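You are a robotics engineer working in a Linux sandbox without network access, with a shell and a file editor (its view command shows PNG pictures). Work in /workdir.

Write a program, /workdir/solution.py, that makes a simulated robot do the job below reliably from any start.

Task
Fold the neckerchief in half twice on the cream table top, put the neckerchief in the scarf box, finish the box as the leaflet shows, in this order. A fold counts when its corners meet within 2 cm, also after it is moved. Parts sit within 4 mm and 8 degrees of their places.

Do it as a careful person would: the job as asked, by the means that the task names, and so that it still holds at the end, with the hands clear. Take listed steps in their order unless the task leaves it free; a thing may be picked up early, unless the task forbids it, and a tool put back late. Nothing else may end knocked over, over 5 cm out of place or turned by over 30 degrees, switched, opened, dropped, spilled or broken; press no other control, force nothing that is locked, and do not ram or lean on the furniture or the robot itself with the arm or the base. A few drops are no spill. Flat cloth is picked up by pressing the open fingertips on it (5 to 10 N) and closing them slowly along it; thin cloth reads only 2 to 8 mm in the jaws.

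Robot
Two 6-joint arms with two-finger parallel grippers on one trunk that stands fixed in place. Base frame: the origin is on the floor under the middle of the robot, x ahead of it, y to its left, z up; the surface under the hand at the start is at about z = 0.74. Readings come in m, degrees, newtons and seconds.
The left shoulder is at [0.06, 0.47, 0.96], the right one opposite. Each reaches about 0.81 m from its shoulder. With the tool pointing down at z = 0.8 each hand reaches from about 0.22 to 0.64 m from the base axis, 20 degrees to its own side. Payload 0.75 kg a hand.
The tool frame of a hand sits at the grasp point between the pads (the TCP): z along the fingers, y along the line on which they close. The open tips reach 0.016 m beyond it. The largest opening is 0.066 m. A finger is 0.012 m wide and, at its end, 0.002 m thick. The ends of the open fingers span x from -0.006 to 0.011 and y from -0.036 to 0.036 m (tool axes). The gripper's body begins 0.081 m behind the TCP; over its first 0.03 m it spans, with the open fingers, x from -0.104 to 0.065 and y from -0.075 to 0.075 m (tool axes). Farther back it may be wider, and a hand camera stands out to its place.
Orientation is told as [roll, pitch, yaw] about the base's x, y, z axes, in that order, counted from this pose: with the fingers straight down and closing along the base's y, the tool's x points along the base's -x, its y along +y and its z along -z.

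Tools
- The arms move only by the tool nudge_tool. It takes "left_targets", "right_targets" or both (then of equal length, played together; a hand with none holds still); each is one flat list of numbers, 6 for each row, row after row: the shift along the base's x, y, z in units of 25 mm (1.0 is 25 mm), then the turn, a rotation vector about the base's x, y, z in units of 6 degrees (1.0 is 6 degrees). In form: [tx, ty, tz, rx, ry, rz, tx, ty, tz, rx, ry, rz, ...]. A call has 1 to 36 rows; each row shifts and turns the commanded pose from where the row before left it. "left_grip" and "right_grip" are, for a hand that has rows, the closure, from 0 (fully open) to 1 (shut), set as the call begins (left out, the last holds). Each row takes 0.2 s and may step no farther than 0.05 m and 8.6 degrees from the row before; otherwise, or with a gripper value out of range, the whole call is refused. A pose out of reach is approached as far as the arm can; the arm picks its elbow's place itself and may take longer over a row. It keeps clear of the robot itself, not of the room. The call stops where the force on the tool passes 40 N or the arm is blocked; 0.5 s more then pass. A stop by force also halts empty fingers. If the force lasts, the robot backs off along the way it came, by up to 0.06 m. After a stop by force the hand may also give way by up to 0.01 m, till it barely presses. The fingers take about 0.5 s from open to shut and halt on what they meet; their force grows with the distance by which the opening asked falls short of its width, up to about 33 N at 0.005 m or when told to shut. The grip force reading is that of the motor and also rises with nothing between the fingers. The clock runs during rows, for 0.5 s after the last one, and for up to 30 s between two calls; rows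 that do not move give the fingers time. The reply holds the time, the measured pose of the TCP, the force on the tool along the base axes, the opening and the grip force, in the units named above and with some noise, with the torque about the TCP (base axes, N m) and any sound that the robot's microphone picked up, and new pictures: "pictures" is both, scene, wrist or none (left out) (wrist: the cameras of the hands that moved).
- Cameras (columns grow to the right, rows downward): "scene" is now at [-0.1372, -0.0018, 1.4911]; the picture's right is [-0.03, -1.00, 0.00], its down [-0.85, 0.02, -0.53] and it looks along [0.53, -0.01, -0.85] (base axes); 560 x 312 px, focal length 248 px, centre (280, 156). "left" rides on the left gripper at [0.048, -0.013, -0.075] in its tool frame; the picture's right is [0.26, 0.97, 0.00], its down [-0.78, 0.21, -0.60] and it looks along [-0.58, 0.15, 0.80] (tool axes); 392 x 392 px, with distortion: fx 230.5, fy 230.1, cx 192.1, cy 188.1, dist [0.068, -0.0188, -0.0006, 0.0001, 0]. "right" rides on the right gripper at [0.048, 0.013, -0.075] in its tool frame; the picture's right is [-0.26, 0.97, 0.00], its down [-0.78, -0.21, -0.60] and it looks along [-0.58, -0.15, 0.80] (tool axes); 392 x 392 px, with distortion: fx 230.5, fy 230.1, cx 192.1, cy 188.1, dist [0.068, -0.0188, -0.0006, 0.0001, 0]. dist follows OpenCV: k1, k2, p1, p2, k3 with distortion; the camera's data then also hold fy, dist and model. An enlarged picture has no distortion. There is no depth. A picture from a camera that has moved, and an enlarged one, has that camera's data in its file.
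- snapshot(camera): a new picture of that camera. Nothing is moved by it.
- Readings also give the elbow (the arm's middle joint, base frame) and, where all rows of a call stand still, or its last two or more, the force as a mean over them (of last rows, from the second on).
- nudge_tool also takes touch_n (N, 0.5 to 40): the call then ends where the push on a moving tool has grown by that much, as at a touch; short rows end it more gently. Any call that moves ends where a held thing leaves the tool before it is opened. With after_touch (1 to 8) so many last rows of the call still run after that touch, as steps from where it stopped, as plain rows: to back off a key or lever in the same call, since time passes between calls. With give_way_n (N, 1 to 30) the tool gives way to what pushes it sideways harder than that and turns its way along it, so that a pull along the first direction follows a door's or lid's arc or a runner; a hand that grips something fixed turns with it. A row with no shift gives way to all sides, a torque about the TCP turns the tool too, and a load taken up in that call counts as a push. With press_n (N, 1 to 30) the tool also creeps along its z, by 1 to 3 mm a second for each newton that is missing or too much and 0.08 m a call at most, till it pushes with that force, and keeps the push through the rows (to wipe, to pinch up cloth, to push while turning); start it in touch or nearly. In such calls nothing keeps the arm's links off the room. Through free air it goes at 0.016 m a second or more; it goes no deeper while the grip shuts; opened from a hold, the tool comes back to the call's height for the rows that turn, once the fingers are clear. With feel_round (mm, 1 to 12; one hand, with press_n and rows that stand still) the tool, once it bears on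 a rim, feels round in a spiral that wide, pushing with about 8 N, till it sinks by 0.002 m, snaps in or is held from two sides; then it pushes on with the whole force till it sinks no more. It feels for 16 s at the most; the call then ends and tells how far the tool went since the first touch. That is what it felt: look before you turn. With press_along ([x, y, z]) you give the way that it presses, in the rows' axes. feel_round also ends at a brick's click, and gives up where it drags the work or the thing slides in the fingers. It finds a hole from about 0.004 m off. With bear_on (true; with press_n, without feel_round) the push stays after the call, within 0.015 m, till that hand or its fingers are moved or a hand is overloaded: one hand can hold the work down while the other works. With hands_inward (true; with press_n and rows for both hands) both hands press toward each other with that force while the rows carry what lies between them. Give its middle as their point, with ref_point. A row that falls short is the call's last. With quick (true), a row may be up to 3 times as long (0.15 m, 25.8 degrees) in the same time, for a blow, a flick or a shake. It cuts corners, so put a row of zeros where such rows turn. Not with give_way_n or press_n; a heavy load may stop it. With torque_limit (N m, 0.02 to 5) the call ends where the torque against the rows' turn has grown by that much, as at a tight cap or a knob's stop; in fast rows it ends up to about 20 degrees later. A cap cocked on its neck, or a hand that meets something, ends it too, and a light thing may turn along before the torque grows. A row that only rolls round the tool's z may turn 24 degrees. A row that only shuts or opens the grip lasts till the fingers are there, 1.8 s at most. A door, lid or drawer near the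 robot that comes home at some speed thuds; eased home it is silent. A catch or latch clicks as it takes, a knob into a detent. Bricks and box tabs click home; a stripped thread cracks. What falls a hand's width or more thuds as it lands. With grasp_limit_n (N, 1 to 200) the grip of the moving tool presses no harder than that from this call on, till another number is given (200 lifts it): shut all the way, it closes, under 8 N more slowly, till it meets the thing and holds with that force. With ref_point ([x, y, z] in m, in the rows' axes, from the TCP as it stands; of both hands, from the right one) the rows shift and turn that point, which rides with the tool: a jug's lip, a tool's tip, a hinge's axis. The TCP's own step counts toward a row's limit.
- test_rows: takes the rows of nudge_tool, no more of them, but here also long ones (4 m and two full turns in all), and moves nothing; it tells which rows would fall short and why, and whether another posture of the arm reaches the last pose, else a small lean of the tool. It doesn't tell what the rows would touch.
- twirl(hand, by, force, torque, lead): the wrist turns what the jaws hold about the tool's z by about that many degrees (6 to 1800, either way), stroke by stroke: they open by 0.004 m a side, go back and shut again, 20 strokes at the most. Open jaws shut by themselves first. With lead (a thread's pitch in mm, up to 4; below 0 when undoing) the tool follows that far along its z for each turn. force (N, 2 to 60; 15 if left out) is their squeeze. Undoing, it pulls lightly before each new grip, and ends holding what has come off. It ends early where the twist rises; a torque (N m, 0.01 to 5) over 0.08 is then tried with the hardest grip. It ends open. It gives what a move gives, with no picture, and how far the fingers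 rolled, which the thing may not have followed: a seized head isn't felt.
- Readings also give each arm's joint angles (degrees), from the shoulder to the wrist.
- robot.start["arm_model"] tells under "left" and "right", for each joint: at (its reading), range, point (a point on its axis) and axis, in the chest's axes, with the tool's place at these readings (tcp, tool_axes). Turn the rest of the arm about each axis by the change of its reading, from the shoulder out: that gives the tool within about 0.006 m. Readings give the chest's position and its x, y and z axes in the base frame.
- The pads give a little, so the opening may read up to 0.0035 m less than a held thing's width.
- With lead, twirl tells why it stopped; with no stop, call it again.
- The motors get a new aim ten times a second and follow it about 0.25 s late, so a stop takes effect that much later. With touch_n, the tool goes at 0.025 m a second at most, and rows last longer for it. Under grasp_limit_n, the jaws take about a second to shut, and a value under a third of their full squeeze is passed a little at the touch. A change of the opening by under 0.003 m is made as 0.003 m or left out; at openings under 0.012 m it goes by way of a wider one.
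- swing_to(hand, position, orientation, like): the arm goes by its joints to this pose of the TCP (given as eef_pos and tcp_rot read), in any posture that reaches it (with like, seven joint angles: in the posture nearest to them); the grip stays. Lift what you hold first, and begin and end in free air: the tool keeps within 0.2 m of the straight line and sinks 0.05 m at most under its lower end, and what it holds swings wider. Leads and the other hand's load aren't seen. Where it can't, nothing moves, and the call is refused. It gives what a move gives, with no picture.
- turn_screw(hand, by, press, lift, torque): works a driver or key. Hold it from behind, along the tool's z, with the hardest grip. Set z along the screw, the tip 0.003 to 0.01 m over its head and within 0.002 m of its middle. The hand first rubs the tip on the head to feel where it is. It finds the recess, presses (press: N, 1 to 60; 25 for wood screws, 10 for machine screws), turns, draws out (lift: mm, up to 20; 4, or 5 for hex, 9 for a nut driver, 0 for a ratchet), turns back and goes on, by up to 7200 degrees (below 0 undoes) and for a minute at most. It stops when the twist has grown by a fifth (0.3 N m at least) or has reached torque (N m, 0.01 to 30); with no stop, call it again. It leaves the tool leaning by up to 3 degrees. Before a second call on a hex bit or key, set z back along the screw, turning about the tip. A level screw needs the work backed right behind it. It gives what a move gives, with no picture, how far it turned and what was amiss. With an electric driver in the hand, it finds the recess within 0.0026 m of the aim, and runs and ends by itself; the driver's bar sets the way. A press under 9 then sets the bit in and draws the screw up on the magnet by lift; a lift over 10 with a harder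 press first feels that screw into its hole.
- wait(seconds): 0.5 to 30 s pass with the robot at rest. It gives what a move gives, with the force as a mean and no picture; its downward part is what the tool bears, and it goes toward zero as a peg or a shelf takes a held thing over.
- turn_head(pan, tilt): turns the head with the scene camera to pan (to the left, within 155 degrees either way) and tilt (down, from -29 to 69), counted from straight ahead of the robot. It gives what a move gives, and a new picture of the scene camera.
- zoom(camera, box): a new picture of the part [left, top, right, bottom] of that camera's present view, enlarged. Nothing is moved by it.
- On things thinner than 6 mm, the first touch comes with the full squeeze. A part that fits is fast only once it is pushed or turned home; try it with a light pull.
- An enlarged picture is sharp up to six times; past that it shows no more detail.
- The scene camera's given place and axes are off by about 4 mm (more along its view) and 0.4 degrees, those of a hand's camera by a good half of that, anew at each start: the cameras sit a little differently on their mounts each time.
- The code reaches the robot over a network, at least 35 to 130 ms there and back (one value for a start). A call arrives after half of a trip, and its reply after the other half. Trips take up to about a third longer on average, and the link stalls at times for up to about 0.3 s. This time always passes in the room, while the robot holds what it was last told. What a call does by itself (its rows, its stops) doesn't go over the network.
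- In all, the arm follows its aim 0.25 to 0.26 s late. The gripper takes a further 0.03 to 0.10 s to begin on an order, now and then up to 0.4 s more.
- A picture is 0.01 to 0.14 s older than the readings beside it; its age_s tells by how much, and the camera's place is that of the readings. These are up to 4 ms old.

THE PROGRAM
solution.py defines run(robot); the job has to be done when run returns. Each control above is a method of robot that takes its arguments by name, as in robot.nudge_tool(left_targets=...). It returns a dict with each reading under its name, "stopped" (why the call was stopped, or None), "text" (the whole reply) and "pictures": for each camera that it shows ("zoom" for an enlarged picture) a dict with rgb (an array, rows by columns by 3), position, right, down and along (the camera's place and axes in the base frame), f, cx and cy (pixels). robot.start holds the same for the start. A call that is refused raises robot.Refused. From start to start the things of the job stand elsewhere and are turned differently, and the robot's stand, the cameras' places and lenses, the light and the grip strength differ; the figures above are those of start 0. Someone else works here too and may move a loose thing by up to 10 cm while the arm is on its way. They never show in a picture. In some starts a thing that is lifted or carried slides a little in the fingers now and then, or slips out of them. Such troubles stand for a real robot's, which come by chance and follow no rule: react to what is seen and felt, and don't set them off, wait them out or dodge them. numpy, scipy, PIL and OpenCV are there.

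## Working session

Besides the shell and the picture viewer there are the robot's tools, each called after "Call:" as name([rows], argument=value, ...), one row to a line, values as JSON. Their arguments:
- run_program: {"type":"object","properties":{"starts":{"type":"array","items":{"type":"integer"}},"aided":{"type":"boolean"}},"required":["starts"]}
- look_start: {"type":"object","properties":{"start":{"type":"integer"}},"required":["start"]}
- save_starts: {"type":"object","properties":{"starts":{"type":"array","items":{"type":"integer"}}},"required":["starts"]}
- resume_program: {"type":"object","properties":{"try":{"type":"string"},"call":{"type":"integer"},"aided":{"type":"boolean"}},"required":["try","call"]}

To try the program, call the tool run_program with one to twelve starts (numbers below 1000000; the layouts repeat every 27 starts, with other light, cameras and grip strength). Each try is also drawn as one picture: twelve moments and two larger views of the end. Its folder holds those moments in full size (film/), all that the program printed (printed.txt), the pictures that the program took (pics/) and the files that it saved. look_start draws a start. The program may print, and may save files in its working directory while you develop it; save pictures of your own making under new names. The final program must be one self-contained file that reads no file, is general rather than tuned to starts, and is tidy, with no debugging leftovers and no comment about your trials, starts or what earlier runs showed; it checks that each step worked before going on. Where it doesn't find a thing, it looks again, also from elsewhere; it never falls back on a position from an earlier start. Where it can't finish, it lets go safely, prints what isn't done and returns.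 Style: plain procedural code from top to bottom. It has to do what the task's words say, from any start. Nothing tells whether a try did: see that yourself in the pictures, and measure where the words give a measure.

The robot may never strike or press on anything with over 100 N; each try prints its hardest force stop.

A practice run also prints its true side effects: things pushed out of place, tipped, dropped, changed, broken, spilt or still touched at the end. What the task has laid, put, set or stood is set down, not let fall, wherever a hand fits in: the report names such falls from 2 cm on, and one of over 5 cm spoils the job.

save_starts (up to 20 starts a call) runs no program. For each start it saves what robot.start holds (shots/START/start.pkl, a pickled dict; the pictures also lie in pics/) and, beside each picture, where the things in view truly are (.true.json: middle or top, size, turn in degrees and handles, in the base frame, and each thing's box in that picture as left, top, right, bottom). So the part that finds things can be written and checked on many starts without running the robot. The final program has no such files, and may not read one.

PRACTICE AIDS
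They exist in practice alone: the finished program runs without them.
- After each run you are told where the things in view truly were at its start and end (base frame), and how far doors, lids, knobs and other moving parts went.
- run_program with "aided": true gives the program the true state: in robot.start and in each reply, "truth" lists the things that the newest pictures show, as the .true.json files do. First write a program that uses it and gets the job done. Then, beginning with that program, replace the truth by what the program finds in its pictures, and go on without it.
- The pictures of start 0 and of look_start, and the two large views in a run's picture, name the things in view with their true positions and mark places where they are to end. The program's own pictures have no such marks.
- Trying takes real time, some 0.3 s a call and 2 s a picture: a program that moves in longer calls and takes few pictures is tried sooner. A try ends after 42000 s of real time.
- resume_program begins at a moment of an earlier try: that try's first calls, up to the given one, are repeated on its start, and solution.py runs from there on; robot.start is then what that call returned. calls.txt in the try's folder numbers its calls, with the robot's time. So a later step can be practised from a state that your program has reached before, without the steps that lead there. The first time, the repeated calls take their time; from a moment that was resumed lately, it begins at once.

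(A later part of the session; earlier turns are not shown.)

```bash
cd /workdir; cat dev/p7b_fold.py
```

```text
# ---------------------------------------------------------------- folding

MIDDLE_HOLD = np.array([CLOTH / 2, 0.014])
MIDDLE_PATCHES = [patch((CLOTH / 2 - half, CLOTH / 2 + half), (0.006, depth)) for half, depth in ((0.06, 0.15), (0.09, 0.18), (0.045, 0.21))]


def ahead():
    """How much farther off than usual the table begins."""
    return max(W["near"] - 0.222, 0.0)


def edge_middle(plan, edge):
    """The sheet at the middle of an edge, set along it by the dots and by the stripe's length from the corners."""
    sheet, stripe = edge[3, 0], 0.0172
    middle = on_sheet(sheet, (CLOTH / 2, stripe))
    fits = [fit_print(plan, sheet, uv) for uv in MIDDLE_PATCHES]
    shifts = [0.0] + [(on_sheet(fit, (CLOTH / 2, stripe)) - middle) @ sheet[1] for fit, miss in fits if miss < 0.15]
    for first, way in ((0, 1), (6, -1)):
        if all((i, 0) in edge for i in range(first, 3, way)):
            points = [on_sheet(edge[i, 0], (NODES[i] - way * (NODES[0] - stripe) * (i == first), stripe)) for i in range(first, 3 + way, way)]
            shifts.append(way * (CLOTH / 2 - stripe - sum(map(dist, points, points[1:]))))
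    note("middle", np.array(shifts) * 1000)
    return np.vstack([sheet[0] + np.median(shifts) * sheet[1], sheet[1:]])


def pinch_pair(plan, spots, exact=True):
    """Both hands pinch their spots (xy, yaw, lean), after a close look."""
    hover(spots)
    seen = {hand: close_look(hand, plan, spot[0]) for hand, spot in spots.items()}
    return all(xy is not None for xy in seen.values()) and pinch({hand: (seen[hand], *spots[hand][1:]) for hand in spots}, 0.0, exact)


def far_corners(edges):
    """The sheets at the two corners of an open cloth that end up outside the folds, one for each hand."""
    sheets = sorted((edge[min(edge, key=sum)] for edge in edges), key=lambda sheet: -sheet[0, 0])[:2]
    return dict(zip(HANDS, sorted(sheets, key=lambda sheet: -sheet[0, 1])))


def tucked_under(plan, sheet):
    """Whether the red hem is broken at a corner. One that is tucked under would stay so through all the folding."""
    red = plan_sample(plan, plan["red"], on_sheet(sheet, np.moveaxis(np.mgrid[-0.02:0.056:0.0005, -0.02:0.056:0.0005], 0, -1))) > 0.5
    parts = cv2.connectedComponents(cv2.erode(red.astype(np.uint8), cv2.getStructuringElement(cv2.MORPH_ELLIPSE, (5, 5))))[1]
    return not np.intersect1d(parts[-1, :72], parts[:72, -1]).any()


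TIP_SPAN = 0.048
BEND_BACK = [(0.003, 0.03, 0), (0.018, 0.065, 5), (0.042, 0.1, 20), (0.06, 0.125, 60), (0.045, 0.1, 25), (0.028, 0.06, 5)]


def tip_poses(hand, xy, inward, high=0.004, gain=1.0):
    """The pose in which the jaws shut on a tip that stands at xy, and the poses that bend it back; None if there are none."""
    yaw = outward(hand, xy) + wrap(bearing(inward) + 90 - outward(hand, xy), 180)
    hinge, blocks = np.cross([*inward, 0], UP), blocks_but("cloth")
    for lean in range(0, 48, 4):
        poses = []
        for inset, height, bend in [(0.0, high + 0.002 + 0.006 * np.sin(np.radians(lean)), 0)] + BEND_BACK:
            R = turn(hinge * np.radians(bend * gain)) @ tool_pose(np.zeros(3), yaw, lean + bend * gain / 4)[:3, :3]
            poses.append(frame(above(xy + inset * inward, height) - R @ [0.0035, 0, TIP - 0.002], R))
        if (reaches(hand, *poses, margin=6) and reaches(hand, *(shifted(T, 0.02 * UP) for T in poses)) and reaches(hand, shifted(poses[0], 0.08 * UP))
                and all(clearance(gripper_points(T, TIP_SPAN), blocks) > 0.008 for T in poses)):
            note("tip poses", hand, xy, "%.0f %.0f" % (yaw, lean))
            return poses
    return None


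def uncurl_corners(plan, corners, attempt):
    """The jaws shut just over the corners. A tip that curls up is caught so, lifted, and bent back by the cloth's own weight.

    Tells whether there was one.
    """
    inset, paths = (0.012, 0.022)[attempt % 2], {}
    rng = np.random.default_rng(int(W["reply"]["time_s"] * 100)); inset = rng.choice([0.012, 0.017, 0.022]) if attempt == 0 else inset  # DEV
    for hand, sheet in corners.items():
        inward = unit(unit(sheet[1]) + unit(sheet[2]))
        high, gain = rng.choice([0.003, 0.004, 0.0055]), rng.choice([0.75, 1.0, 1.25])  # DEV
        note("UNCURL", hand, attempt, inset * 1000, high * 1000, gain)
        poses = tip_poses(hand, sheet[0] + inset * inward, inward, high, gain)
        if poses is not None:
            paths[hand] = poses
    if not paths:
        return False
    swing({hand: shifted(path[0], 0.07 * UP) for hand, path in paths.items()}, grips=dict.fromkeys(paths, JAWS), quick=True, rest=2,
          pictures="wrist")
    for hand in list(paths):
        xy = on_sheet(corners[hand], (0.05, 0.05))
        seen = close_look(hand, plan, xy, 0.045)
        if seen is None:
            del paths[hand]
        else:
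            paths[hand] = [shifted(T, np.r_[seen - xy, 0]) for T in paths[hand]]
    if not paths:
        return False
    come_down({hand: shifted(path[0], -0.003 * UP) for hand, path in paths.items()}, TIP_SPAN)
    for hand in paths: dump("tipopen_" + hand, (hand_view(hand), corners[hand]))  # DEV
    still(paths, 5, dict.fromkeys(paths, 0), grasp_limit_n=CLOTH_SQUEEZE + 1)
    for hand in paths: dump("tipshut_" + hand, (hand_view(hand), corners[hand]))  # DEV
    for hand in paths: note("CAUGHT", hand, opening(hand), (pose(hand) - paths[hand][0])[:3, 3] * 1000)  # DEV
    oc("SHUT")
    paths = {hand: path[1:] for hand, path in paths.items() if holds_cloth(hand)}
    if paths:
        glide({hand: path[:4] for hand, path in paths.items()}, 0.015, 5.0, rest=2)
        for hand in paths: note("BENT", hand, opening(hand), gap(pose(hand), paths[hand][3]))  # DEV
        dump("bent", look_at([tips(hand) for hand in paths], 0.08))
        glide({hand: path[4:] for hand, path in paths.items()}, 0.015, 5.0)
        let_go(*paths)
    return bool(paths)


def middle_spots(plan, edges):
    """Pinches (xy, yaw, lean) for both hands at the middles of two opposite edges; None if there are none."""
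    choices = []
    for pair in zip(edges, edges[2:] + edges[:2]):
        if all((3, 0) in edge for edge in pair) and pair[0][3, 0][2] @ heading(-90) > 0.6:
            sheets = {hand: edge_middle(plan, edge) for hand, edge in zip(HANDS, pair)}
            spots, total = {}, 0
            for hand, sheet in sheets.items():
                xy = on_sheet(sheet, MIDDLE_HOLD)
                cost, yaw, lean = pinch_choice(hand, xy, sheet[1], bearing(sheet[2]))
                spots[hand], total = (xy, yaw, lean), total + cost
            choices.append((total, spots))
    cost, spots = min(choices, key=lambda choice: choice[0], default=(np.inf, None))
    return spots if cost < 4 else None


def bar_poses(grips, x, y, height, line, rolls, toes=(0, 0)):
    """The hands' poses at the ends of a fold that runs from the right hand to the left one in the direction `line`.

    grips: each hand's distance from the fold's middle and its yaw from `line`.
    rolls: the hands' turns about the fold; toes: their leans toward its middle.
    """
    poses = {}
    for hand, roll, toe in zip(HANDS, np.broadcast_to(rolls, 2), toes):
        half, yaw = grips[hand]
        point = above(np.array([x, y]) + SIDE[hand] * half * heading(line), height)
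        R = turn(np.append(-np.radians(roll) * heading(line), 0)) @ tool_pose(point, line + yaw, -SIDE[hand] * toe, line)[:3, :3]
        poses[hand] = frame(point - TIP * R[:, 2], R)
    return poses


def fold_pose(xy, height, line, roll, toe):
    """The right hand's pose on a fold that it holds alone."""
    return bar_poses(dict.fromkeys(HANDS, (0.0, 180)), *xy, height, line, roll, (0, toe))["right"]


def carry_bar(grips, path, step=0.03, **options):
    """Takes the fold through (x, y, height, line, rolls, toes); tells whether it has got there and is still held."""
    poses = [bar_poses(grips, *point) for point in path]
    glide({hand: [both[hand] for both in poses] for hand in HANDS}, step, **options)
    note("bar", [((pose(hand) - poses[-1][hand])[:3, 3] * 1000).round() for hand in HANDS], [opening(hand) for hand in HANDS])
    return holds_cloth(*HANDS) and all(gap(pose(hand), poses[-1][hand])[0] < 0.04 for hand in HANDS)


def lay_bar(grips, path, tag):
    """Lets the cloth hang still at the path's first point, then lays it down briskly, so that its hems do not tuck under."""
    if not carry_bar(grips, path[:1], rest=8):
        return False
    oc("hang" + tag)
    mark("hang" + tag)
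    return carry_bar(grips, path[1:], 0.145, swivel=22.0, quick=True, rest=1)


def leave_fold(*hands):
    still(hands, 3, dict.fromkeys(hands, 0.02))
    glide({hand: [shifted(pose(hand), -0.03 * pose(hand)[:3, 2]), shifted(pose(hand), -0.05 * pose(hand)[:3, 2] + 0.04 * UP)]
           for hand in hands}, step=0.012)


FIRST_LAY = [(0.59, 0.185, 95), (0.51, 0.165, 100), (0.435, 0.13, 95), (0.393, 0.09, 78), (0.373, 0.055, 60), (0.361, 0.03, 46),
             (0.355, 0.016, 36)]


def first_fold(plan, spots):
    """Lifts the cloth by the middles of two edges, so that it hangs double, and lays it down toward the robot."""
    if not pinch_pair(plan, spots):
        return False
    left, right = (spots[hand][0] for hand in HANDS)
    middle, line = (left + right) / 2, wrap(bearing(left - right) - 90) + 90
    grips = {hand: (0.182, 180 * round((yaw - line) / 180)) for hand, (_, yaw, _) in spots.items()}
    low, high = free_lane(0.23)
    out, y = ahead(), max(np.clip(high, -0.075, -0.045), low - 0.025)
    lay = [(x + out, y, height, 90, roll, (-5, -5)) for x, height, roll in FIRST_LAY]
    if not carry_bar(grips, [(*middle, 0.12, line, 0), (*middle, 0.24, line, 10), (0.48 + out, y, 0.25, 90, 24), (0.55 + out, y, 0.24, 90, 70), lay[0]]):
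        return False
    if not lay_bar(grips, lay, "A"):
        return False
    carry_bar(grips, [(0.32 + out, y, 0.014, 90, 18), (0.262 + out, y, 0.014, 90, 0)], 0.015)
    meet("laidA")
    leave_fold(*HANDS)
    return True


def cloth_ends(plan, start, way):
    """How far the cloth goes on from a point in this way."""
    steps = np.arange(0, 0.25, 0.001)
    inside = plan_sample(plan, cloth_outline(plan)[1], start + steps[:, None] * unit(way))
    return float(steps[np.argmax(np.r_[inside[:-1], 0] < 0.5)])


def lower_edge(hand, xy, way):
    """How far from xy the cloth ends in this way, between the hand's fingers."""
    plan, steps = cloth_plan(hand_view(hand), xy - 0.06, xy + 0.06, cell=0.001), np.arange(-0.02, 0.03, 0.0005)
    points = xy + steps[:, None, None] * way + np.linspace(-0.018, 0.018, 37)[:, None] * [-way[1], way[0]]
    return float(steps[plan_sample(plan, plan["red"], points).mean(1) > 0.5].max(initial=steps[0]))


TWO_LAYERS = 0.00265
FIRM = 0.00165                              # jaws that read less have only the very hem, and not evenly


def pinch_step(plan, rim, out):
    """The right hand pinches both layers at their open edge. On two free layers it would take only the upper one.

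    So the leaning tips stand on the strip by which the lower layer juts out, and its ridge lifts the upper one into the pads.
    """
    yaw, aim = bearing(out), 0.008
    lean = next((lean for lean in (30, 34, 38) if reaches("right", tool_pose(above(rim + out * 0.02, 0.0), yaw, lean))), 42)
    hover({"right": (rim, yaw, lean)})
    xy = close_look("right", plan, rim)
    if xy is None:
        return False
    for _ in range(3):
        press_on({"right": (xy + aim * out, yaw, lean)}, 0.005)
        tip, seen = apply(pose("right"), [0.0095, 0, TIP])[:2], close_look("right", plan, rim, 0.05)
        xy = xy if seen is None else xy + out * ((seen - xy) @ out)
        beyond, room = (tip - xy) @ out, lower_edge("right", tip, out)
        dump("step", (hand_view("right"), xy, out))
        note("step", (beyond + room) * 1000, np.array([beyond, room]) * 1000)
        if room > -0.0007 and -0.003 < beyond < 0.006:
            gather(["right"])
            dump("drawn", see_cloth()["view"]); meet("drawn")  # DEV
            return opening("right") > FIRM
        aim += np.clip(min(0.001 - beyond, room - 0.0015), -0.005, 0.005)
    return False


SECOND_LAY = [(0.605, 0.212, 76), (0.49, 0.172, 70), (0.39, 0.077, 52), (0.34, 0.032, 38), (0.32, 0.018, 30)]
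TRAIL = 0.14                                # the square swings round behind a hand like a trailer of this length


def second_fold(plan, rim, spine, out):
    """Lifts the doubled cloth by the middles of its open edge and of its fold, and lays it down again."""
    if not pinch_step(plan, rim, out):
        return False
    yaw, aside = bearing(out), 41 + 250 * rim[1]
    glide({"right": [fold_pose(tips("right")[:2], 0.016, yaw + 180, aside, 8)]}, step=0.01, rest=1)
    xy = spine + out * ((tips("right")[:2] - spine) @ out - (CLOTH / 2 - 0.012))
    lean = next((lean for lean in (0, 4) if reaches("left", tool_pose(above(xy, 0.0), yaw, lean))), 8)
    hover({"left": (xy, yaw, lean)}, 0.1)
    dump("close_left", (hand_view("left"), plan["view"], xy))
    note("spine", lower_edge("left", xy, -out) * 1000)
    xy -= out * np.clip(lower_edge("left", xy, -out) - 0.009, -0.012, 0.008)     # fingers that reach over the fold take both layers
    for again in (True, False):
        press_on({"left": (xy - 0.003 * heading(outward("left", xy)), yaw, lean)}, 0.002)     # pressing, the arm creeps outward
        dump("spine", (hand_view("left"), xy, out))
        gather(["left"])
        if opening("left") > TWO_LAYERS or not again:
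            break
        xy += out * (0.004 if opening("left") < 0.00195 else -0.004)    # they have only the fold itself, or only the upper layer
        lift(["left"], 0.007)
        still(["left"], 3, {"left": PINCH_SPAN})
    length = dist(tips("left")[:2], tips("right")[:2])
    note("length", length)
    mark("heldB")
    grips = dict.fromkeys(HANDS, (length / 2, 180))
    if not (holds_cloth(*HANDS) and turn_bar(grips, aside) and lay_bar(grips, second_lay(), "B")):
        return False
    meet("laidB")
    mark("laidB")
    leave_square()
    return True


def second_lay():
    y = min(max(free_lane(0.305)[0], 0.0), free_lane(0.135)[1])
    return [(x + ahead(), y, height, 93, roll, (12, 12)) for x, height, roll in SECOND_LAY]


def turn_bar(grips, aside):
    """Lifts a fold that runs away from the robot and turns it crosswise. The right wrist can follow only if it is bent over."""
    middle = (tips("left") + tips("right"))[:2] / 2
    lift(HANDS, 0.04)
    if not carry_bar(grips, [(*(middle + [0.005, 0.01]), 0.13, 180, (-5, aside + 10), (4, 8)),
                             (*(middle + [0.02, 0.025]), 0.22, 170, (0, aside + 15), (5, 10)), (0.42, 0.0, 0.24, 140, (40, 60), (14, 10))]):
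        return False
    cross_wrist("right", -16)
    x, y, _, *grip = second_lay()[0]
    return carry_bar(grips, [(0.48, y / 2, 0.245, 100, 68, (14, 8)), (x, y, 0.235, *grip)])


def leave_square():
    """Lets go of the square. The left hand first draws it round by its closed corner, till the last fold faces the box."""
    leave_fold("right")
    park("right")
    meet("right off")
    xy, trailing, path = tips("left")[:2], -42.0, []
    twist = yaw_of("left") - trailing
    glide({"left": [tool_pose(above(xy, 0.02), trailing + twist)]}, swivel=3.5)
    while trailing < 53:
        xy = xy - 0.012 * heading(trailing + 78)
        trailing += np.degrees(0.012 / TRAIL)
        path.append((*xy, 0.02, trailing + twist))
    haul({"left": path})
    leave_fold("left")


SCOOP_SPAN = 0.036


def scoop_pose(xy, way, lean):
    """The pose in which the lower fingertip stands on the table at xy and points this way."""
    T = tool_pose(above(xy, 0.0), way - 90, lean, way)
    return shifted(T, (SCOOP_SPAN / 2 + 0.002) * T[:3, 1] * np.sign(T[2, 1]) + 0.002 * UP)


def scoop(target, inward):
    """The right hand slides one finger under the cloth as far as `target`, about in the direction `inward`, and shuts."""
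    blocks = blocks_but("cloth")
    for lean, way in ((lean, inward + by) for lean in (45, 40, 35, 30) for by in (0, -10, 10, -20, 20, -30, 30)):
        over = tool_pose(above(target - 0.02 * heading(way), 0.1), way - 90, 20, way)
        start, end = scoop_pose(target - 0.044 * heading(way), way, lean), scoop_pose(target, way, lean)
        if (way - outward("right", target) > 22 and clearance(gripper_points(start, SCOOP_SPAN), blocks) > 0.011
                and reaches("right", over) and reaches("right", over, shifted(start, UP * 0.06), start, end, margin=-0.1)):
            break
    else:
        raise Trouble("the folded neckerchief cannot be reached")
    swing({"right": over}, grips={"right": SCOOP_SPAN}, quick=True)
    come_down({"right": start}, SCOOP_SPAN)
    still(["right"], 6, press_n=3, press_along=[0, 0, -1])
    note("scoop", target, inward, way, lean, (pose("right") - start)[:3, 3] * 1000)
    peek("scoop", ["right"])
    step = np.r_[(end - pose("right"))[:2, 3] / 16, 0, 0, 0, 0]
    nudge({"right": [step] * 16 + [np.zeros(6)] * 2}, press_n=3, press_along=[0, 0, -1])
    note("slid", (pose("right") - end)[:3, 3] * 1000)
    peek("slid", ["right"])
    still(["right"], 10, {"right": 0}, press_n=3, press_along=[0, 0, -1], grasp_limit_n=8)
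    note("scooped", opening("right"))
    if opening("right") > JAMMED:
        still(["right"], 2, {"right": SCOOP_SPAN})
        glide({"right": [shifted(start, UP * 0.006)]}, step=0.008)
        return False
    lift(["right"], 0.02)
    note("raised", opening("right"))
    return holds_cloth("right")


BOX_WAY = [(0.04, 0.1), (0.04, -0.045), (-0.088, -0.072)]       # this and the next are in the box's frame
COMPARTMENT, COMPARTMENT_HALF, BOX_FLOOR = np.array([-0.029, 0.0]), 0.123, 0.004


def overhang(plan, corner, way, across):
    """How far lower layers jut out in this way at a corner of the upper one."""
    outline = plan["low"] + cloth_outline(plan)[0] * plan["cell"] - corner
    outline = outline[(abs(outline @ unit(across)) < 0.03) & (outline @ unit(way) > -0.03)]
    return float(np.percentile(outline @ unit(way), 90)) if len(outline) else np.inf


def edge_heights(hand, corner, along, inward):
    """How high the cloth stands at an open corner, and at the fold in which the edge that runs `along` from it ends.

    The hand's camera looks across the cloth from low down, so that it has that edge against the table.
    """
    way, xy = bearing(-inward) - 7 * SIDE[hand], corner + 0.09 * unit(along) + 0.17 * unit(inward)
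    swing({hand: tool_pose(above(xy, 0.12), way, 30)}, grips={hand: JAWS}, quick=True)
    glide({hand: [tool_pose(above(xy, 0.072), way, 55)]}, swivel=4.0, rest=2, pictures="wrist")
    view, steps, heights = hand_view(hand), np.arange(-0.01, 0.21, 0.002), np.arange(0, 0.06, 0.0005)
    points = np.array([above(corner + step * unit(along), -0.01) for step in steps])[:, None] + heights[:, None] * UP
    tops = (heights * (sample((cloth_red(view) & (colour(view)[2] > -0.9)).astype(np.float32), project(view, points)) > 0.5)).max(1)
    base = np.percentile(tops[(steps > 0.04) & (steps < 0.12)], 25)
    dump("low", (view, corner, along, inward))
    note("LOW", np.array([tops[steps < 0.025].max() - base, tops[steps > 0.12].max() - base, base - 0.01]) * 1000)
    park(hand)
    return tops[steps < 0.025].max() - base, tops[steps > 0.12].max() - base


def corners_meet(juts, curl=0.0):
    """Whether the corners are close enough, when lower layers jut out so far and the upper corner stands so high."""
    return np.linalg.norm(np.r_[np.maximum(np.add(juts, 0.005), 0), 0.7 * curl]) < 0.0165


def share_covered(plan):
    return cloth_outline(plan)[1].sum() * (plan["cell"] / CLOTH) ** 2


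def square_in_box():
    """Of a cloth that lies well folded at the box: the shift that would centre it, and its turn from the walls. Otherwise None."""
    view = look_at(carton_corners("box", W["box"]), 0.02)
    plan = cloth_plan(view, W["box"][:2] - [0.2, 0.2], W["box"][:2] + [0.16, 0.22], BOX_FLOOR + 0.003)
    dump("boxed", view)
    sheets = flat_part(plan, [sheet for sheet, _ in find_corners(plan, 0.5)])
    if (0, 0) not in sheets or len(sheets) < 3 or share_covered(plan) > 0.32:
        return None
    corner, u, v = sheets[0, 0]
    juts = overhang(plan, corner, -u, v), overhang(plan, corner, -v, u)
    sheet = sheets.get((1, 1), sheets[0, 0])
    shift = apply(flat_frame(W["box"]), [*COMPARTMENT, 0])[:2] - on_sheet(sheet, (CLOTH / 4, CLOTH / 4))
    turned = wrap(bearing(sheet[1] + sheet[2]) - 45 - W["box"][2], 90)
    note("IN BOX", np.array(juts) * 1000, len(sheets), share_covered(plan), shift * 1000, turned)
    return (shift, turned) if corners_meet(juts) else None


def draw_into_box(trailing):
    """The right hand draws the square, whose middle lies in the direction `trailing` from it, over the box's wall.

    It never pushes the cloth, and the last stretch, across the compartment, turns the square in line with the walls.
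    """
    box, xy = flat_frame(W["box"]), tips("right")[:2]
    twist, path = yaw_of("right") - trailing, []
    goals = apply(box, np.c_[BOX_WAY, np.zeros(len(BOX_WAY))])[:, :2]
    for goal in goals:
        while dist(xy, goal) > 0.008 and len(path) < 120:
            turned = np.clip(wrap(bearing(xy - goal) - trailing), -75, 75)
            xy = xy - 0.01 * heading(trailing + turned)
            trailing += np.degrees(0.01 / TRAIL * np.sin(np.radians(turned)))
            to_wall = apply(np.linalg.inv(box), [*xy, 0])[1] - SHAPES["box"][0][1]
            height = min(np.interp(to_wall, (0.03, 0.13), (0.075, 0.03)), np.interp(dist(xy, goals[-1]), (0, 0.15), (0.028, 0.075)))
            yaw = np.clip(trailing + twist, *outward("right", xy) + np.array([-155, 155]))
            path.append((*xy, height, yaw))
    path = leaning_poses("right", path[1::2] + path[-1:])
    note("draw", len(path), trailing)
    for part in (path[:1], path[1:]):
        glide({"right": part}, step=0.021, rest=1)
        if not holds_cloth("right") or gap(pose("right"), part[-1])[0] > 0.03:
            return False
    square = square_in_box()
    shift = 0.01 * unit(goals[-1] - goals[-2]) if square is None else square[0]
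    xy = np.clip(apply(np.linalg.inv(box), [*(tips("right")[:2] + shift), 0])[:2], (-0.115, -0.098), (0.0, 0.0))
    glide({"right": [tool_pose(above(apply(box, [*xy, 0]), 0.022), yaw)]}, step=0.01, rest=1)
    still(["right"], 3, {"right": 0.02})
    lift(["right"], 0.08)
    return True
```

```bash
cd /workdir; cat dev/p7c_job.py; cat dev/m_all.py; cat dev/p8_dev.py
```

```text
# ---------------------------------------------------------------- the neckerchief, from the heap into the box

def edge_pair(corners):
    """Pinches (xy, yaw, lean) for both hands at the two ends of one edge, and the way in which the cloth lies from it;
    None if there are none."""
    ways, best = [way for sheet in corners for way in (sheet, flipped(sheet))], (20.0, None)
    for left, right in ((left, right) for left in ways for right in ways if left[0, 1] > right[0, 1]):
        way = unit(right[0] - left[0])
        if 0.3 < dist(left[0], right[0]) < 0.41 and left[2] @ right[2] > 0.5 and min(left[1] @ way, -right[1] @ way) > 0.8:
            spots, total = {}, 4 * (1 + way[1])
            for hand, sheet in zip(HANDS, (left, right)):
                xy = on_sheet(sheet, CORNER_HOLD)
                cost, yaw, lean = pinch_choice(hand, xy, sheet[1], wrap(bearing(sheet[1]) - 90, 180))
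                spots[hand], total = (xy, yaw, lean), total + cost
            best = min(best, (total, (spots, left[2])), key=lambda choice: choice[0])
    return best[1]


def spread_by_edge(plan, spots, inward):
    if not pinch_pair(plan, spots, False):
        return False
    line = bearing(spots["left"][0] - spots["right"][0])
    yaws = {hand: 180 * round((yaw + 90 - line) / 180) for hand, (_, yaw, _) in spots.items()}
    half = hang_taut(yaws, 0.338)
    return half is not None and lay_flat(half, yaws, inward @ heading(line - 90) > 0)


def spread_from_heap(plan, failures, turn_over):
    """Each hand turns so that the edge between them runs straight. Which edge that is at the older hold shows in the length:
    a pinch gathers up some of the edge along which it closes."""
    holds = hang_by_two_corners(plan, failures, turn_over)
    if holds is None:
        return False
    kept, last = holds

    def yaws(sense):
        return {hold["hand"]: hold["twist"] - SIDE[hold["hand"]] * 90 + 45 * way for hold, way in ((kept, sense), (last, last["sense"]))}
    sense, longer = SIDE[kept["hand"]], 0.035 * last["across"]
    half = hang_taut(yaws(sense), 0.35 + longer)
    if half is not None and kept["sense"] * np.sign(0.324 + longer - 2 * half) != sense:
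        sense = -sense
        half = hang_taut(yaws(sense), 0.35 + longer)
    note("SENSE", kept["hand"], sense * SIDE[kept["hand"]], last["sense"] * SIDE[last["hand"]], last["across"], yaws(sense))
    return half is not None and lay_flat(half, yaws(sense), True)


def cloth_astray():
    """Whether much of the cloth lies on the box or the lid, or away from the middle of the table."""
    cartons = np.vstack([carton_blocks(name) for name in SHAPES])
    return len(W["cloth"]) > 0 and np.mean([abs(xy[1] - cloth_middle()) > 0.3 or xy[0] > 0.7 or clearance([above(xy, 0.0)], cartons) < 0
                                            for xy in W["cloth"]]) > 0.3


def fetch_cloth(attempt):
    """Pinches the cloth where it lies, clear of the box's walls, and lifts it to the middle of the table."""
    middle, box = np.median(W["cloth"], axis=0), flat_frame(W["box"])
    hand = "right" if middle[1] < cloth_middle() else "left"
    in_box = np.abs(apply(np.linalg.inv(box), np.c_[W["cloth"], np.zeros(len(W["cloth"]))])[:, :2] - [-0.029, 0]).max(1) < 0.085
    for k in np.argsort(np.linalg.norm(W["cloth"] - middle, axis=1))[attempt % 3:]:
        xy, way = W["cloth"][k], W["box"][2] + 45 * (attempt % 4 // 2) + 90 * (attempt % 2)
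        cost, yaw, lean = (0, wrap(way, 180), 0) if in_box[k] and hand == "right" else pinch_choice(hand, xy, heading(way))
        if cost < 3:
            hover({hand: (xy, yaw, lean)})
            way = [(*xy, 0.25, yaw), (*(xy + unit(shoulder(hand)[:2] - xy) * 0.05), 0.42, yaw),
                   (0.36, cloth_middle() + SIDE[hand] * 0.1, 0.4, outward(hand, (0.36, 0)))]
            return pinch({hand: (xy, yaw, lean)}, 0.005, False) and haul({hand: way})
    return False


def fold_point(plan, sheets, i):
    """Where the i-th line of nodes goes round the fold, and how much longer the print makes the half under it."""
    j = max(j for k, j in sheets if k == i and j < 3)
    inner = on_sheet(sheets[i, j], NODES[[i, j]])
    rest = cloth_ends(plan, inner, sheets[i, j][2])
    point = inner + unit(sheets[i, j][2]) * rest
    return point, CLOTH - NODES[j] - rest - dist(point, on_sheet(sheets[i, 0], (NODES[i], 0)))


def lower_stripe_shows(plan, corner, u, v):
    """Whether white shows outside the upper layer's stripe at a corner, which is then short or tucked in."""
    uv, inner = patch((-0.015, 0.024), (-0.015, 0.024)), cv2.erode(cloth_outline(plan)[1], np.ones((5, 5)))
    return plan_sample(plan, plan["ink"] * inner, corner + uv[uv.min(1) < 0.008] @ [u, v]).max() > 0.55


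def read_fold(plan, edges):
    """Of a cloth that is well folded once: the middles of its open edge and of its fold, and the way from the fold to
    that edge. Otherwise None."""
    needed = (0, 0), (3, 0), (6, 0), (3, 1)
    edge = next((edge for edge in edges if all(node in edge for node in needed) and edge[3, 0][2][0] < -0.9), None)
    if edge is None or not 0.45 < share_covered(plan) < 0.58:
        return None
    ends = [(i, on_sheet(edge[i, 0], (u, 0)), way * edge[i, 0][1], edge[i, 0][2]) for i, u, way in ((0, 0, 1), (6, CLOTH, -1))]
    aside = 0                               # toward the middle of the lower layer
    for i, corner, u, v in ends:
        step, shear, longer = overhang(plan, corner, -v, u), overhang(plan, corner, -u, v), fold_point(plan, edge, i)[1]
        note("ONCE", np.array([step, shear, longer, lower_stripe_shows(plan, corner, u, v) / 1000]) * 1000)
        if lower_stripe_shows(plan, corner, u, v) or not (-0.008 < step < 0.013 and shear < 0.01 and -0.005 < longer < 0.026):
            return None
        aside -= 0.4 * shear * u
    for hand, (_, corner, u, v), most in zip(HANDS, sorted(ends, key=lambda end: end[1][1]), (0.0085, 0.012)):
        if edge_heights(hand, corner, v, u)[0] > most:      # a corner that curls up would tuck in, or stand off
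            return None
    sheet = edge_middle(plan, edge)
    middle = on_sheet(sheet, (CLOTH / 2 + aside @ sheet[1], 0))
    return middle, fold_point(plan, edge, 3)[0], heading(bearing(sheet[1] * np.sign(sheet[1][1])) - 90)


def read_square(plan, sheets):
    """Of a cloth that is well folded twice: its sheets, told so that v runs toward the last fold. Otherwise None.

    The lowest corner is hidden. It is short of the others if the first fold stands up as a loop, which narrows the square.
    """
    if not all(node in sheets for node in ((0, 0), (0, 1), (1, 0), (1, 1))) or not 0.21 < share_covered(plan) < 0.31:
        return None
    turned = {(j, i): flipped(sheet) for (i, j), sheet in sheets.items()}
    sheets, turned = sorted((sheets, turned), key=lambda told: -np.linalg.det(told[1, 1][1:]))
    corner, u, v = sheets[0, 0]
    juts = overhang(plan, corner, -u, v), overhang(plan, corner, -v, u)
    longer = fold_point(plan, sheets, 1)[1], fold_point(plan, turned, 1)[1]
    note("TWICE", np.array([*juts, *longer]) * 1000, share_covered(plan))
    if not (corners_meet(juts) and juts[1] < 0.007 and -0.015 < longer[0] < 0.022 and -0.014 < longer[1] < 0.02):
        if abs(wrap(bearing(-v) - 85)) < 15: edge_heights("right", corner, u, v)  # DEV
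        return None
    curl, loop = edge_heights("right", corner, u, v)
    return sheets if corners_meet(juts, curl) and loop < 0.022 else None


def box_square(plan, sheets, attempt):
    """Takes the square next to its closed corner, which stands a little off the table, and draws it into the box."""
    sheet = sheets.get((2, 2), sheets[1, 1])
    inner = on_sheet(sheet, (CLOTH / 2 - (0.031, 0.019, 0.049)[attempt % 3], 0.15))
    target = inner + unit(sheet[2]) * (cloth_ends(plan, inner, sheet[2]) - 0.014)
    box = locate_carton("box")[0]
    W["box"] = W["box"] if box is None else box
    return scoop(target, bearing(-sheet[2]) - 15) and draw_into_box(bearing(on_sheet(sheet, (CLOTH / 4, CLOTH / 4)) - target))


def cloth_boxed():
    """Whether the cloth lies folded in its compartment."""
    inside = [clearance([above(xy, 0.0)], carton_blocks("box")) < 0 for xy in W["cloth"]]
    square = square_in_box() if np.sum(inside) > 0.6 * len(inside) else None
    if square is None:
        return False
    meet("BOXED")
    shift, turned = square
    return CLOTH / 4 * abs(heading(turned)).sum() + abs(shift @ flat_frame(W["box"])[:2, :2]).max() < COMPARTMENT_HALF + 0.035


def next_step(done, failures):
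    """Looks at the cloth and gives what comes next for it: a function and its arguments.

    `done` lists the earlier steps, of which the last so many were failures.
    """
    def fresh(step, times=2):
        return [other for other in done if other is not uncurl_corners][-times:] != [step] * times
    if cloth_astray():
        return fetch_cloth, done.count(fetch_cloth)
    plan = see_cloth()
    corners = [sheet for sheet, _ in find_corners(plan, 0.4)]
    edges = by_edges(flat_part(plan, corners))
    note("NODES", len(corners), len(edges[0]))
    true_state(plan)  # DEV
    square = read_square(plan, edges[0]) if fresh(box_square, 4) else None
    if square is not None:
        return box_square, plan, square, done.count(box_square)
    fold = read_fold(plan, edges) if fresh(second_fold) else None
    if fold is not None:
        return second_fold, plan, *fold
    if len(edges[0]) >= 35:
        if any(tucked_under(plan, sheet) for sheet in far_corners(edges).values()):
            note("TUCKED")
            return spread_from_heap, plan, failures, True
        spots = middle_spots(plan, edges) if fresh(first_fold) else None
        uncurled = next((k for k, step in enumerate(done[::-1]) if step is not uncurl_corners), len(done))
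        if spots is not None and (uncurled == 0 or uncurled < 4 and not failures):
            return uncurl_corners, plan, far_corners(edges), uncurled
        if spots is not None:
            return first_fold, plan, spots
    pair = edge_pair(corners) if fresh(spread_by_edge) and share_covered(plan) > 0.62 else None
    if pair is not None:
        return spread_by_edge, plan, *pair
    return spread_from_heap, plan, failures, False


PATIENCE = 6500                             # seconds after which no more folding is begun


def fold_into_box():
    """Spreads and folds the cloth, anew whenever a fold is not good enough, till it lies folded in the box."""
    done, failures = [], 0
    while W["reply"]["time_s"] < PATIENCE and failures < 16:
        try:
            clear_the_table()
            mark("look")
            if cloth_boxed():
                return
            step, *arguments = next_step(done, failures)
            if W["reply"]["time_s"] > OPT["until"]: break  # DEV
            if step is box_square and W["reply"]["time_s"] < OPT["box"]: note("STEP", "GOOD"); step, arguments = spread_from_heap, [arguments[0], 0, False]  # DEV
            done.append(step)
            note("STEP", step.__name__)
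            failures = 0 if step(*arguments) else failures + 1
        except (Trouble, W["robot"].Refused) as trouble:
            note("TROUBLE", trouble, where())
            failures += 1
            unload()
        put_down()
    raise Trouble("the neckerchief is not folded and in the box")
OPT.update(until=1350,box=1000,gifts=0)
def run(robot):
    V=[]
    def stage(f,*a):
        try: f(*a); note('DONE',f.__name__,*a); return True
        except Exception as e:
            note('EXC',f.__name__,repr(e)[:200],where())
            try: put_down()
            except Exception as e: note('EXC2',repr(e)[:200],where())
    if begin(robot) and not stage(calibrate): return
    if stage(fold_into_box) and W['reply']['time_s']<OPT['gifts']:
        mark('gifts')
        stage(pack_gifts)
        park(*HANDS); V.append(look_at(carton_corners('box',W['box']),.02)); meet('END'); mark('lid')
        stage(close_box); park(*HANDS)
    dump('x',V)
    if 'MOCK' not in globals(): W['robot'].turn_head(pan=0,tilt=-25)


# ======== development only
import pickle, base64, zlib, time
np.set_printoptions(precision=3, suppress=True, linewidth=200)
LOG = open("log.txt", "w")
CALLS = [0]; CPU = [0]
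def note(*a):
    print("%.0f #%d" % (W["reply"]["time_s"], CALLS[0]), *a, file=LOG, flush=True)
class Tap:
    def __init__(self, robot): self._r = robot; self.start = robot.start; self.Refused = robot.Refused
    def __getattr__(self, name):
        def call(**kw):
            cpu = time.process_time() - CPU[0]; r = getattr(self._r, name)(**kw); CALLS[0] += 1; CPU[0] = time.process_time()
            if kw.get('quick'): note('quick rows', len(kw.get('left_targets', kw.get('right_targets'))) // 6, 'took %.2f cpu %.2f' % (r['time_s'] - W['reply']['time_s'], cpu))
            if r.get("truth"):
                for t in r["truth"]: TRUTH[t["name"] + ("" if "centre" in t else " top")] = t
            if r.get("stopped") and "as much as was asked" not in r["stopped"] or "short" in r["text"]:
                note("!!", name, r.get("stopped"), [l for l in r["text"].split("\n") if "short" in l])
            for l in r["text"].split("\n"):
                if "sound" in l or "hear" in l: note("~~", l)
            return r
        return call
TRUTH = {}
def mark(name):
    if "MOCK" in globals(): return
    pickle.dump(({k: v for k, v in W.items() if k != "robot" and isinstance(k, str)}, CALLS[0]), open("mark_%03d_%s.pkl" % (CALLS[0], name), "wb"))
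    note("MARK", name, CALLS[0])
def dump(name, obj):
    pickle.dump((obj, {k: v for k, v in W.items() if k != "robot" and isinstance(k, str)}, dict(TRUTH)), open("%03d_%s.pkl" % (CALLS[0], name), "wb"))
def begin(robot):
    if STATE:
        st = robot.start
        key = min(STATE, key=lambda k: abs(k[-1] - st.get("time_s", k[-1])) + (np.abs(np.array(k[:-1]) - st["left_joint angles"]).sum() if "left_joint angles" in st else 0))
        state, n = pickle.loads(zlib.decompress(base64.b64decode(STATE[key])))
        W.update(state); W["robot"] = Tap(robot); CALLS[0] = n; W["reply"]["pictures"] = {}
        if "left_eef_pos" in robot.start: W["reply"] = robot.start
        note("resumed", n, list(st)[:6]); look()
        return False
    W.update(robot=Tap(robot), reply=robot.start, table=0.74, scene={"mount": np.eye(4)})
    load_arms(robot.start)
    return True
def oc(tag=''):
    look()
    if 'neckerchief' not in TRUTH: return None
    t=TRUTH['neckerchief']; note(tag,np.array(t['own_corners']).ravel(),t['lies_open']); return np.array(t['own_corners'])
def st(tag,h):
    r=W['reply']; note(tag,tips(h),r[h+'_ft_force'],r[h+'_grip_width'],r[h+'_gripper_force'])
PEEK=[0]
def peek(tag,hands):
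    if PEEK[0]:
        for h in hands: dump("peek_%s_%s"%(tag,h),hand_view(h))
def meet(tag):
    c=oc(tag)
    if c is not None:
        d=sorted((round(1000*dist(c[i],c[j])),i,j) for i in range(4) for j in range(i)); note(tag,'MEET',d[:2],'max',d[-1][0])
    return c
OFFSET={'left':0,'right':0}
def hanging(tag):
    c=oc()
    if c is None: return
    for h in HANDS:
        t=tips(h); k=np.argsort(abs(c[:,1]-t[1]))[:2]; note(tag,h,k,[(c[i]-t)*1000 for i in sorted(k)])
OPT={}
import os
def pick(options):
    k=len(os.listdir('/workdir/runs')); note('PICK',k,options[k%len(options)]); return options[k%len(options)]
C0=[None]
def drawn(tag):
    c=oc()
    if c is not None and C0[0] is not None: note('DRAWN',tag,((c-C0[0])[:,1]*1000).round())
SHOTS=[]
def where():
    import traceback, sys
    return '<'.join(f.name for f in traceback.extract_tb(sys.exc_info()[2])[::-1])
def true_state(plan):
    c=meet('STATE'); dump('state',plan['view'])
    if c is None: return 'open'
    d=sorted(dist(c[i],c[j]) for i in range(4) for j in range(i))
    if d[-1]<.02: return 'twice'
    o=TRUTH['neckerchief']['lies_open']
    if d[1]<.02 and .34<d[2] and d[-1]<.42 and .42<o<.58: return 'once'
    return 'open'
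```

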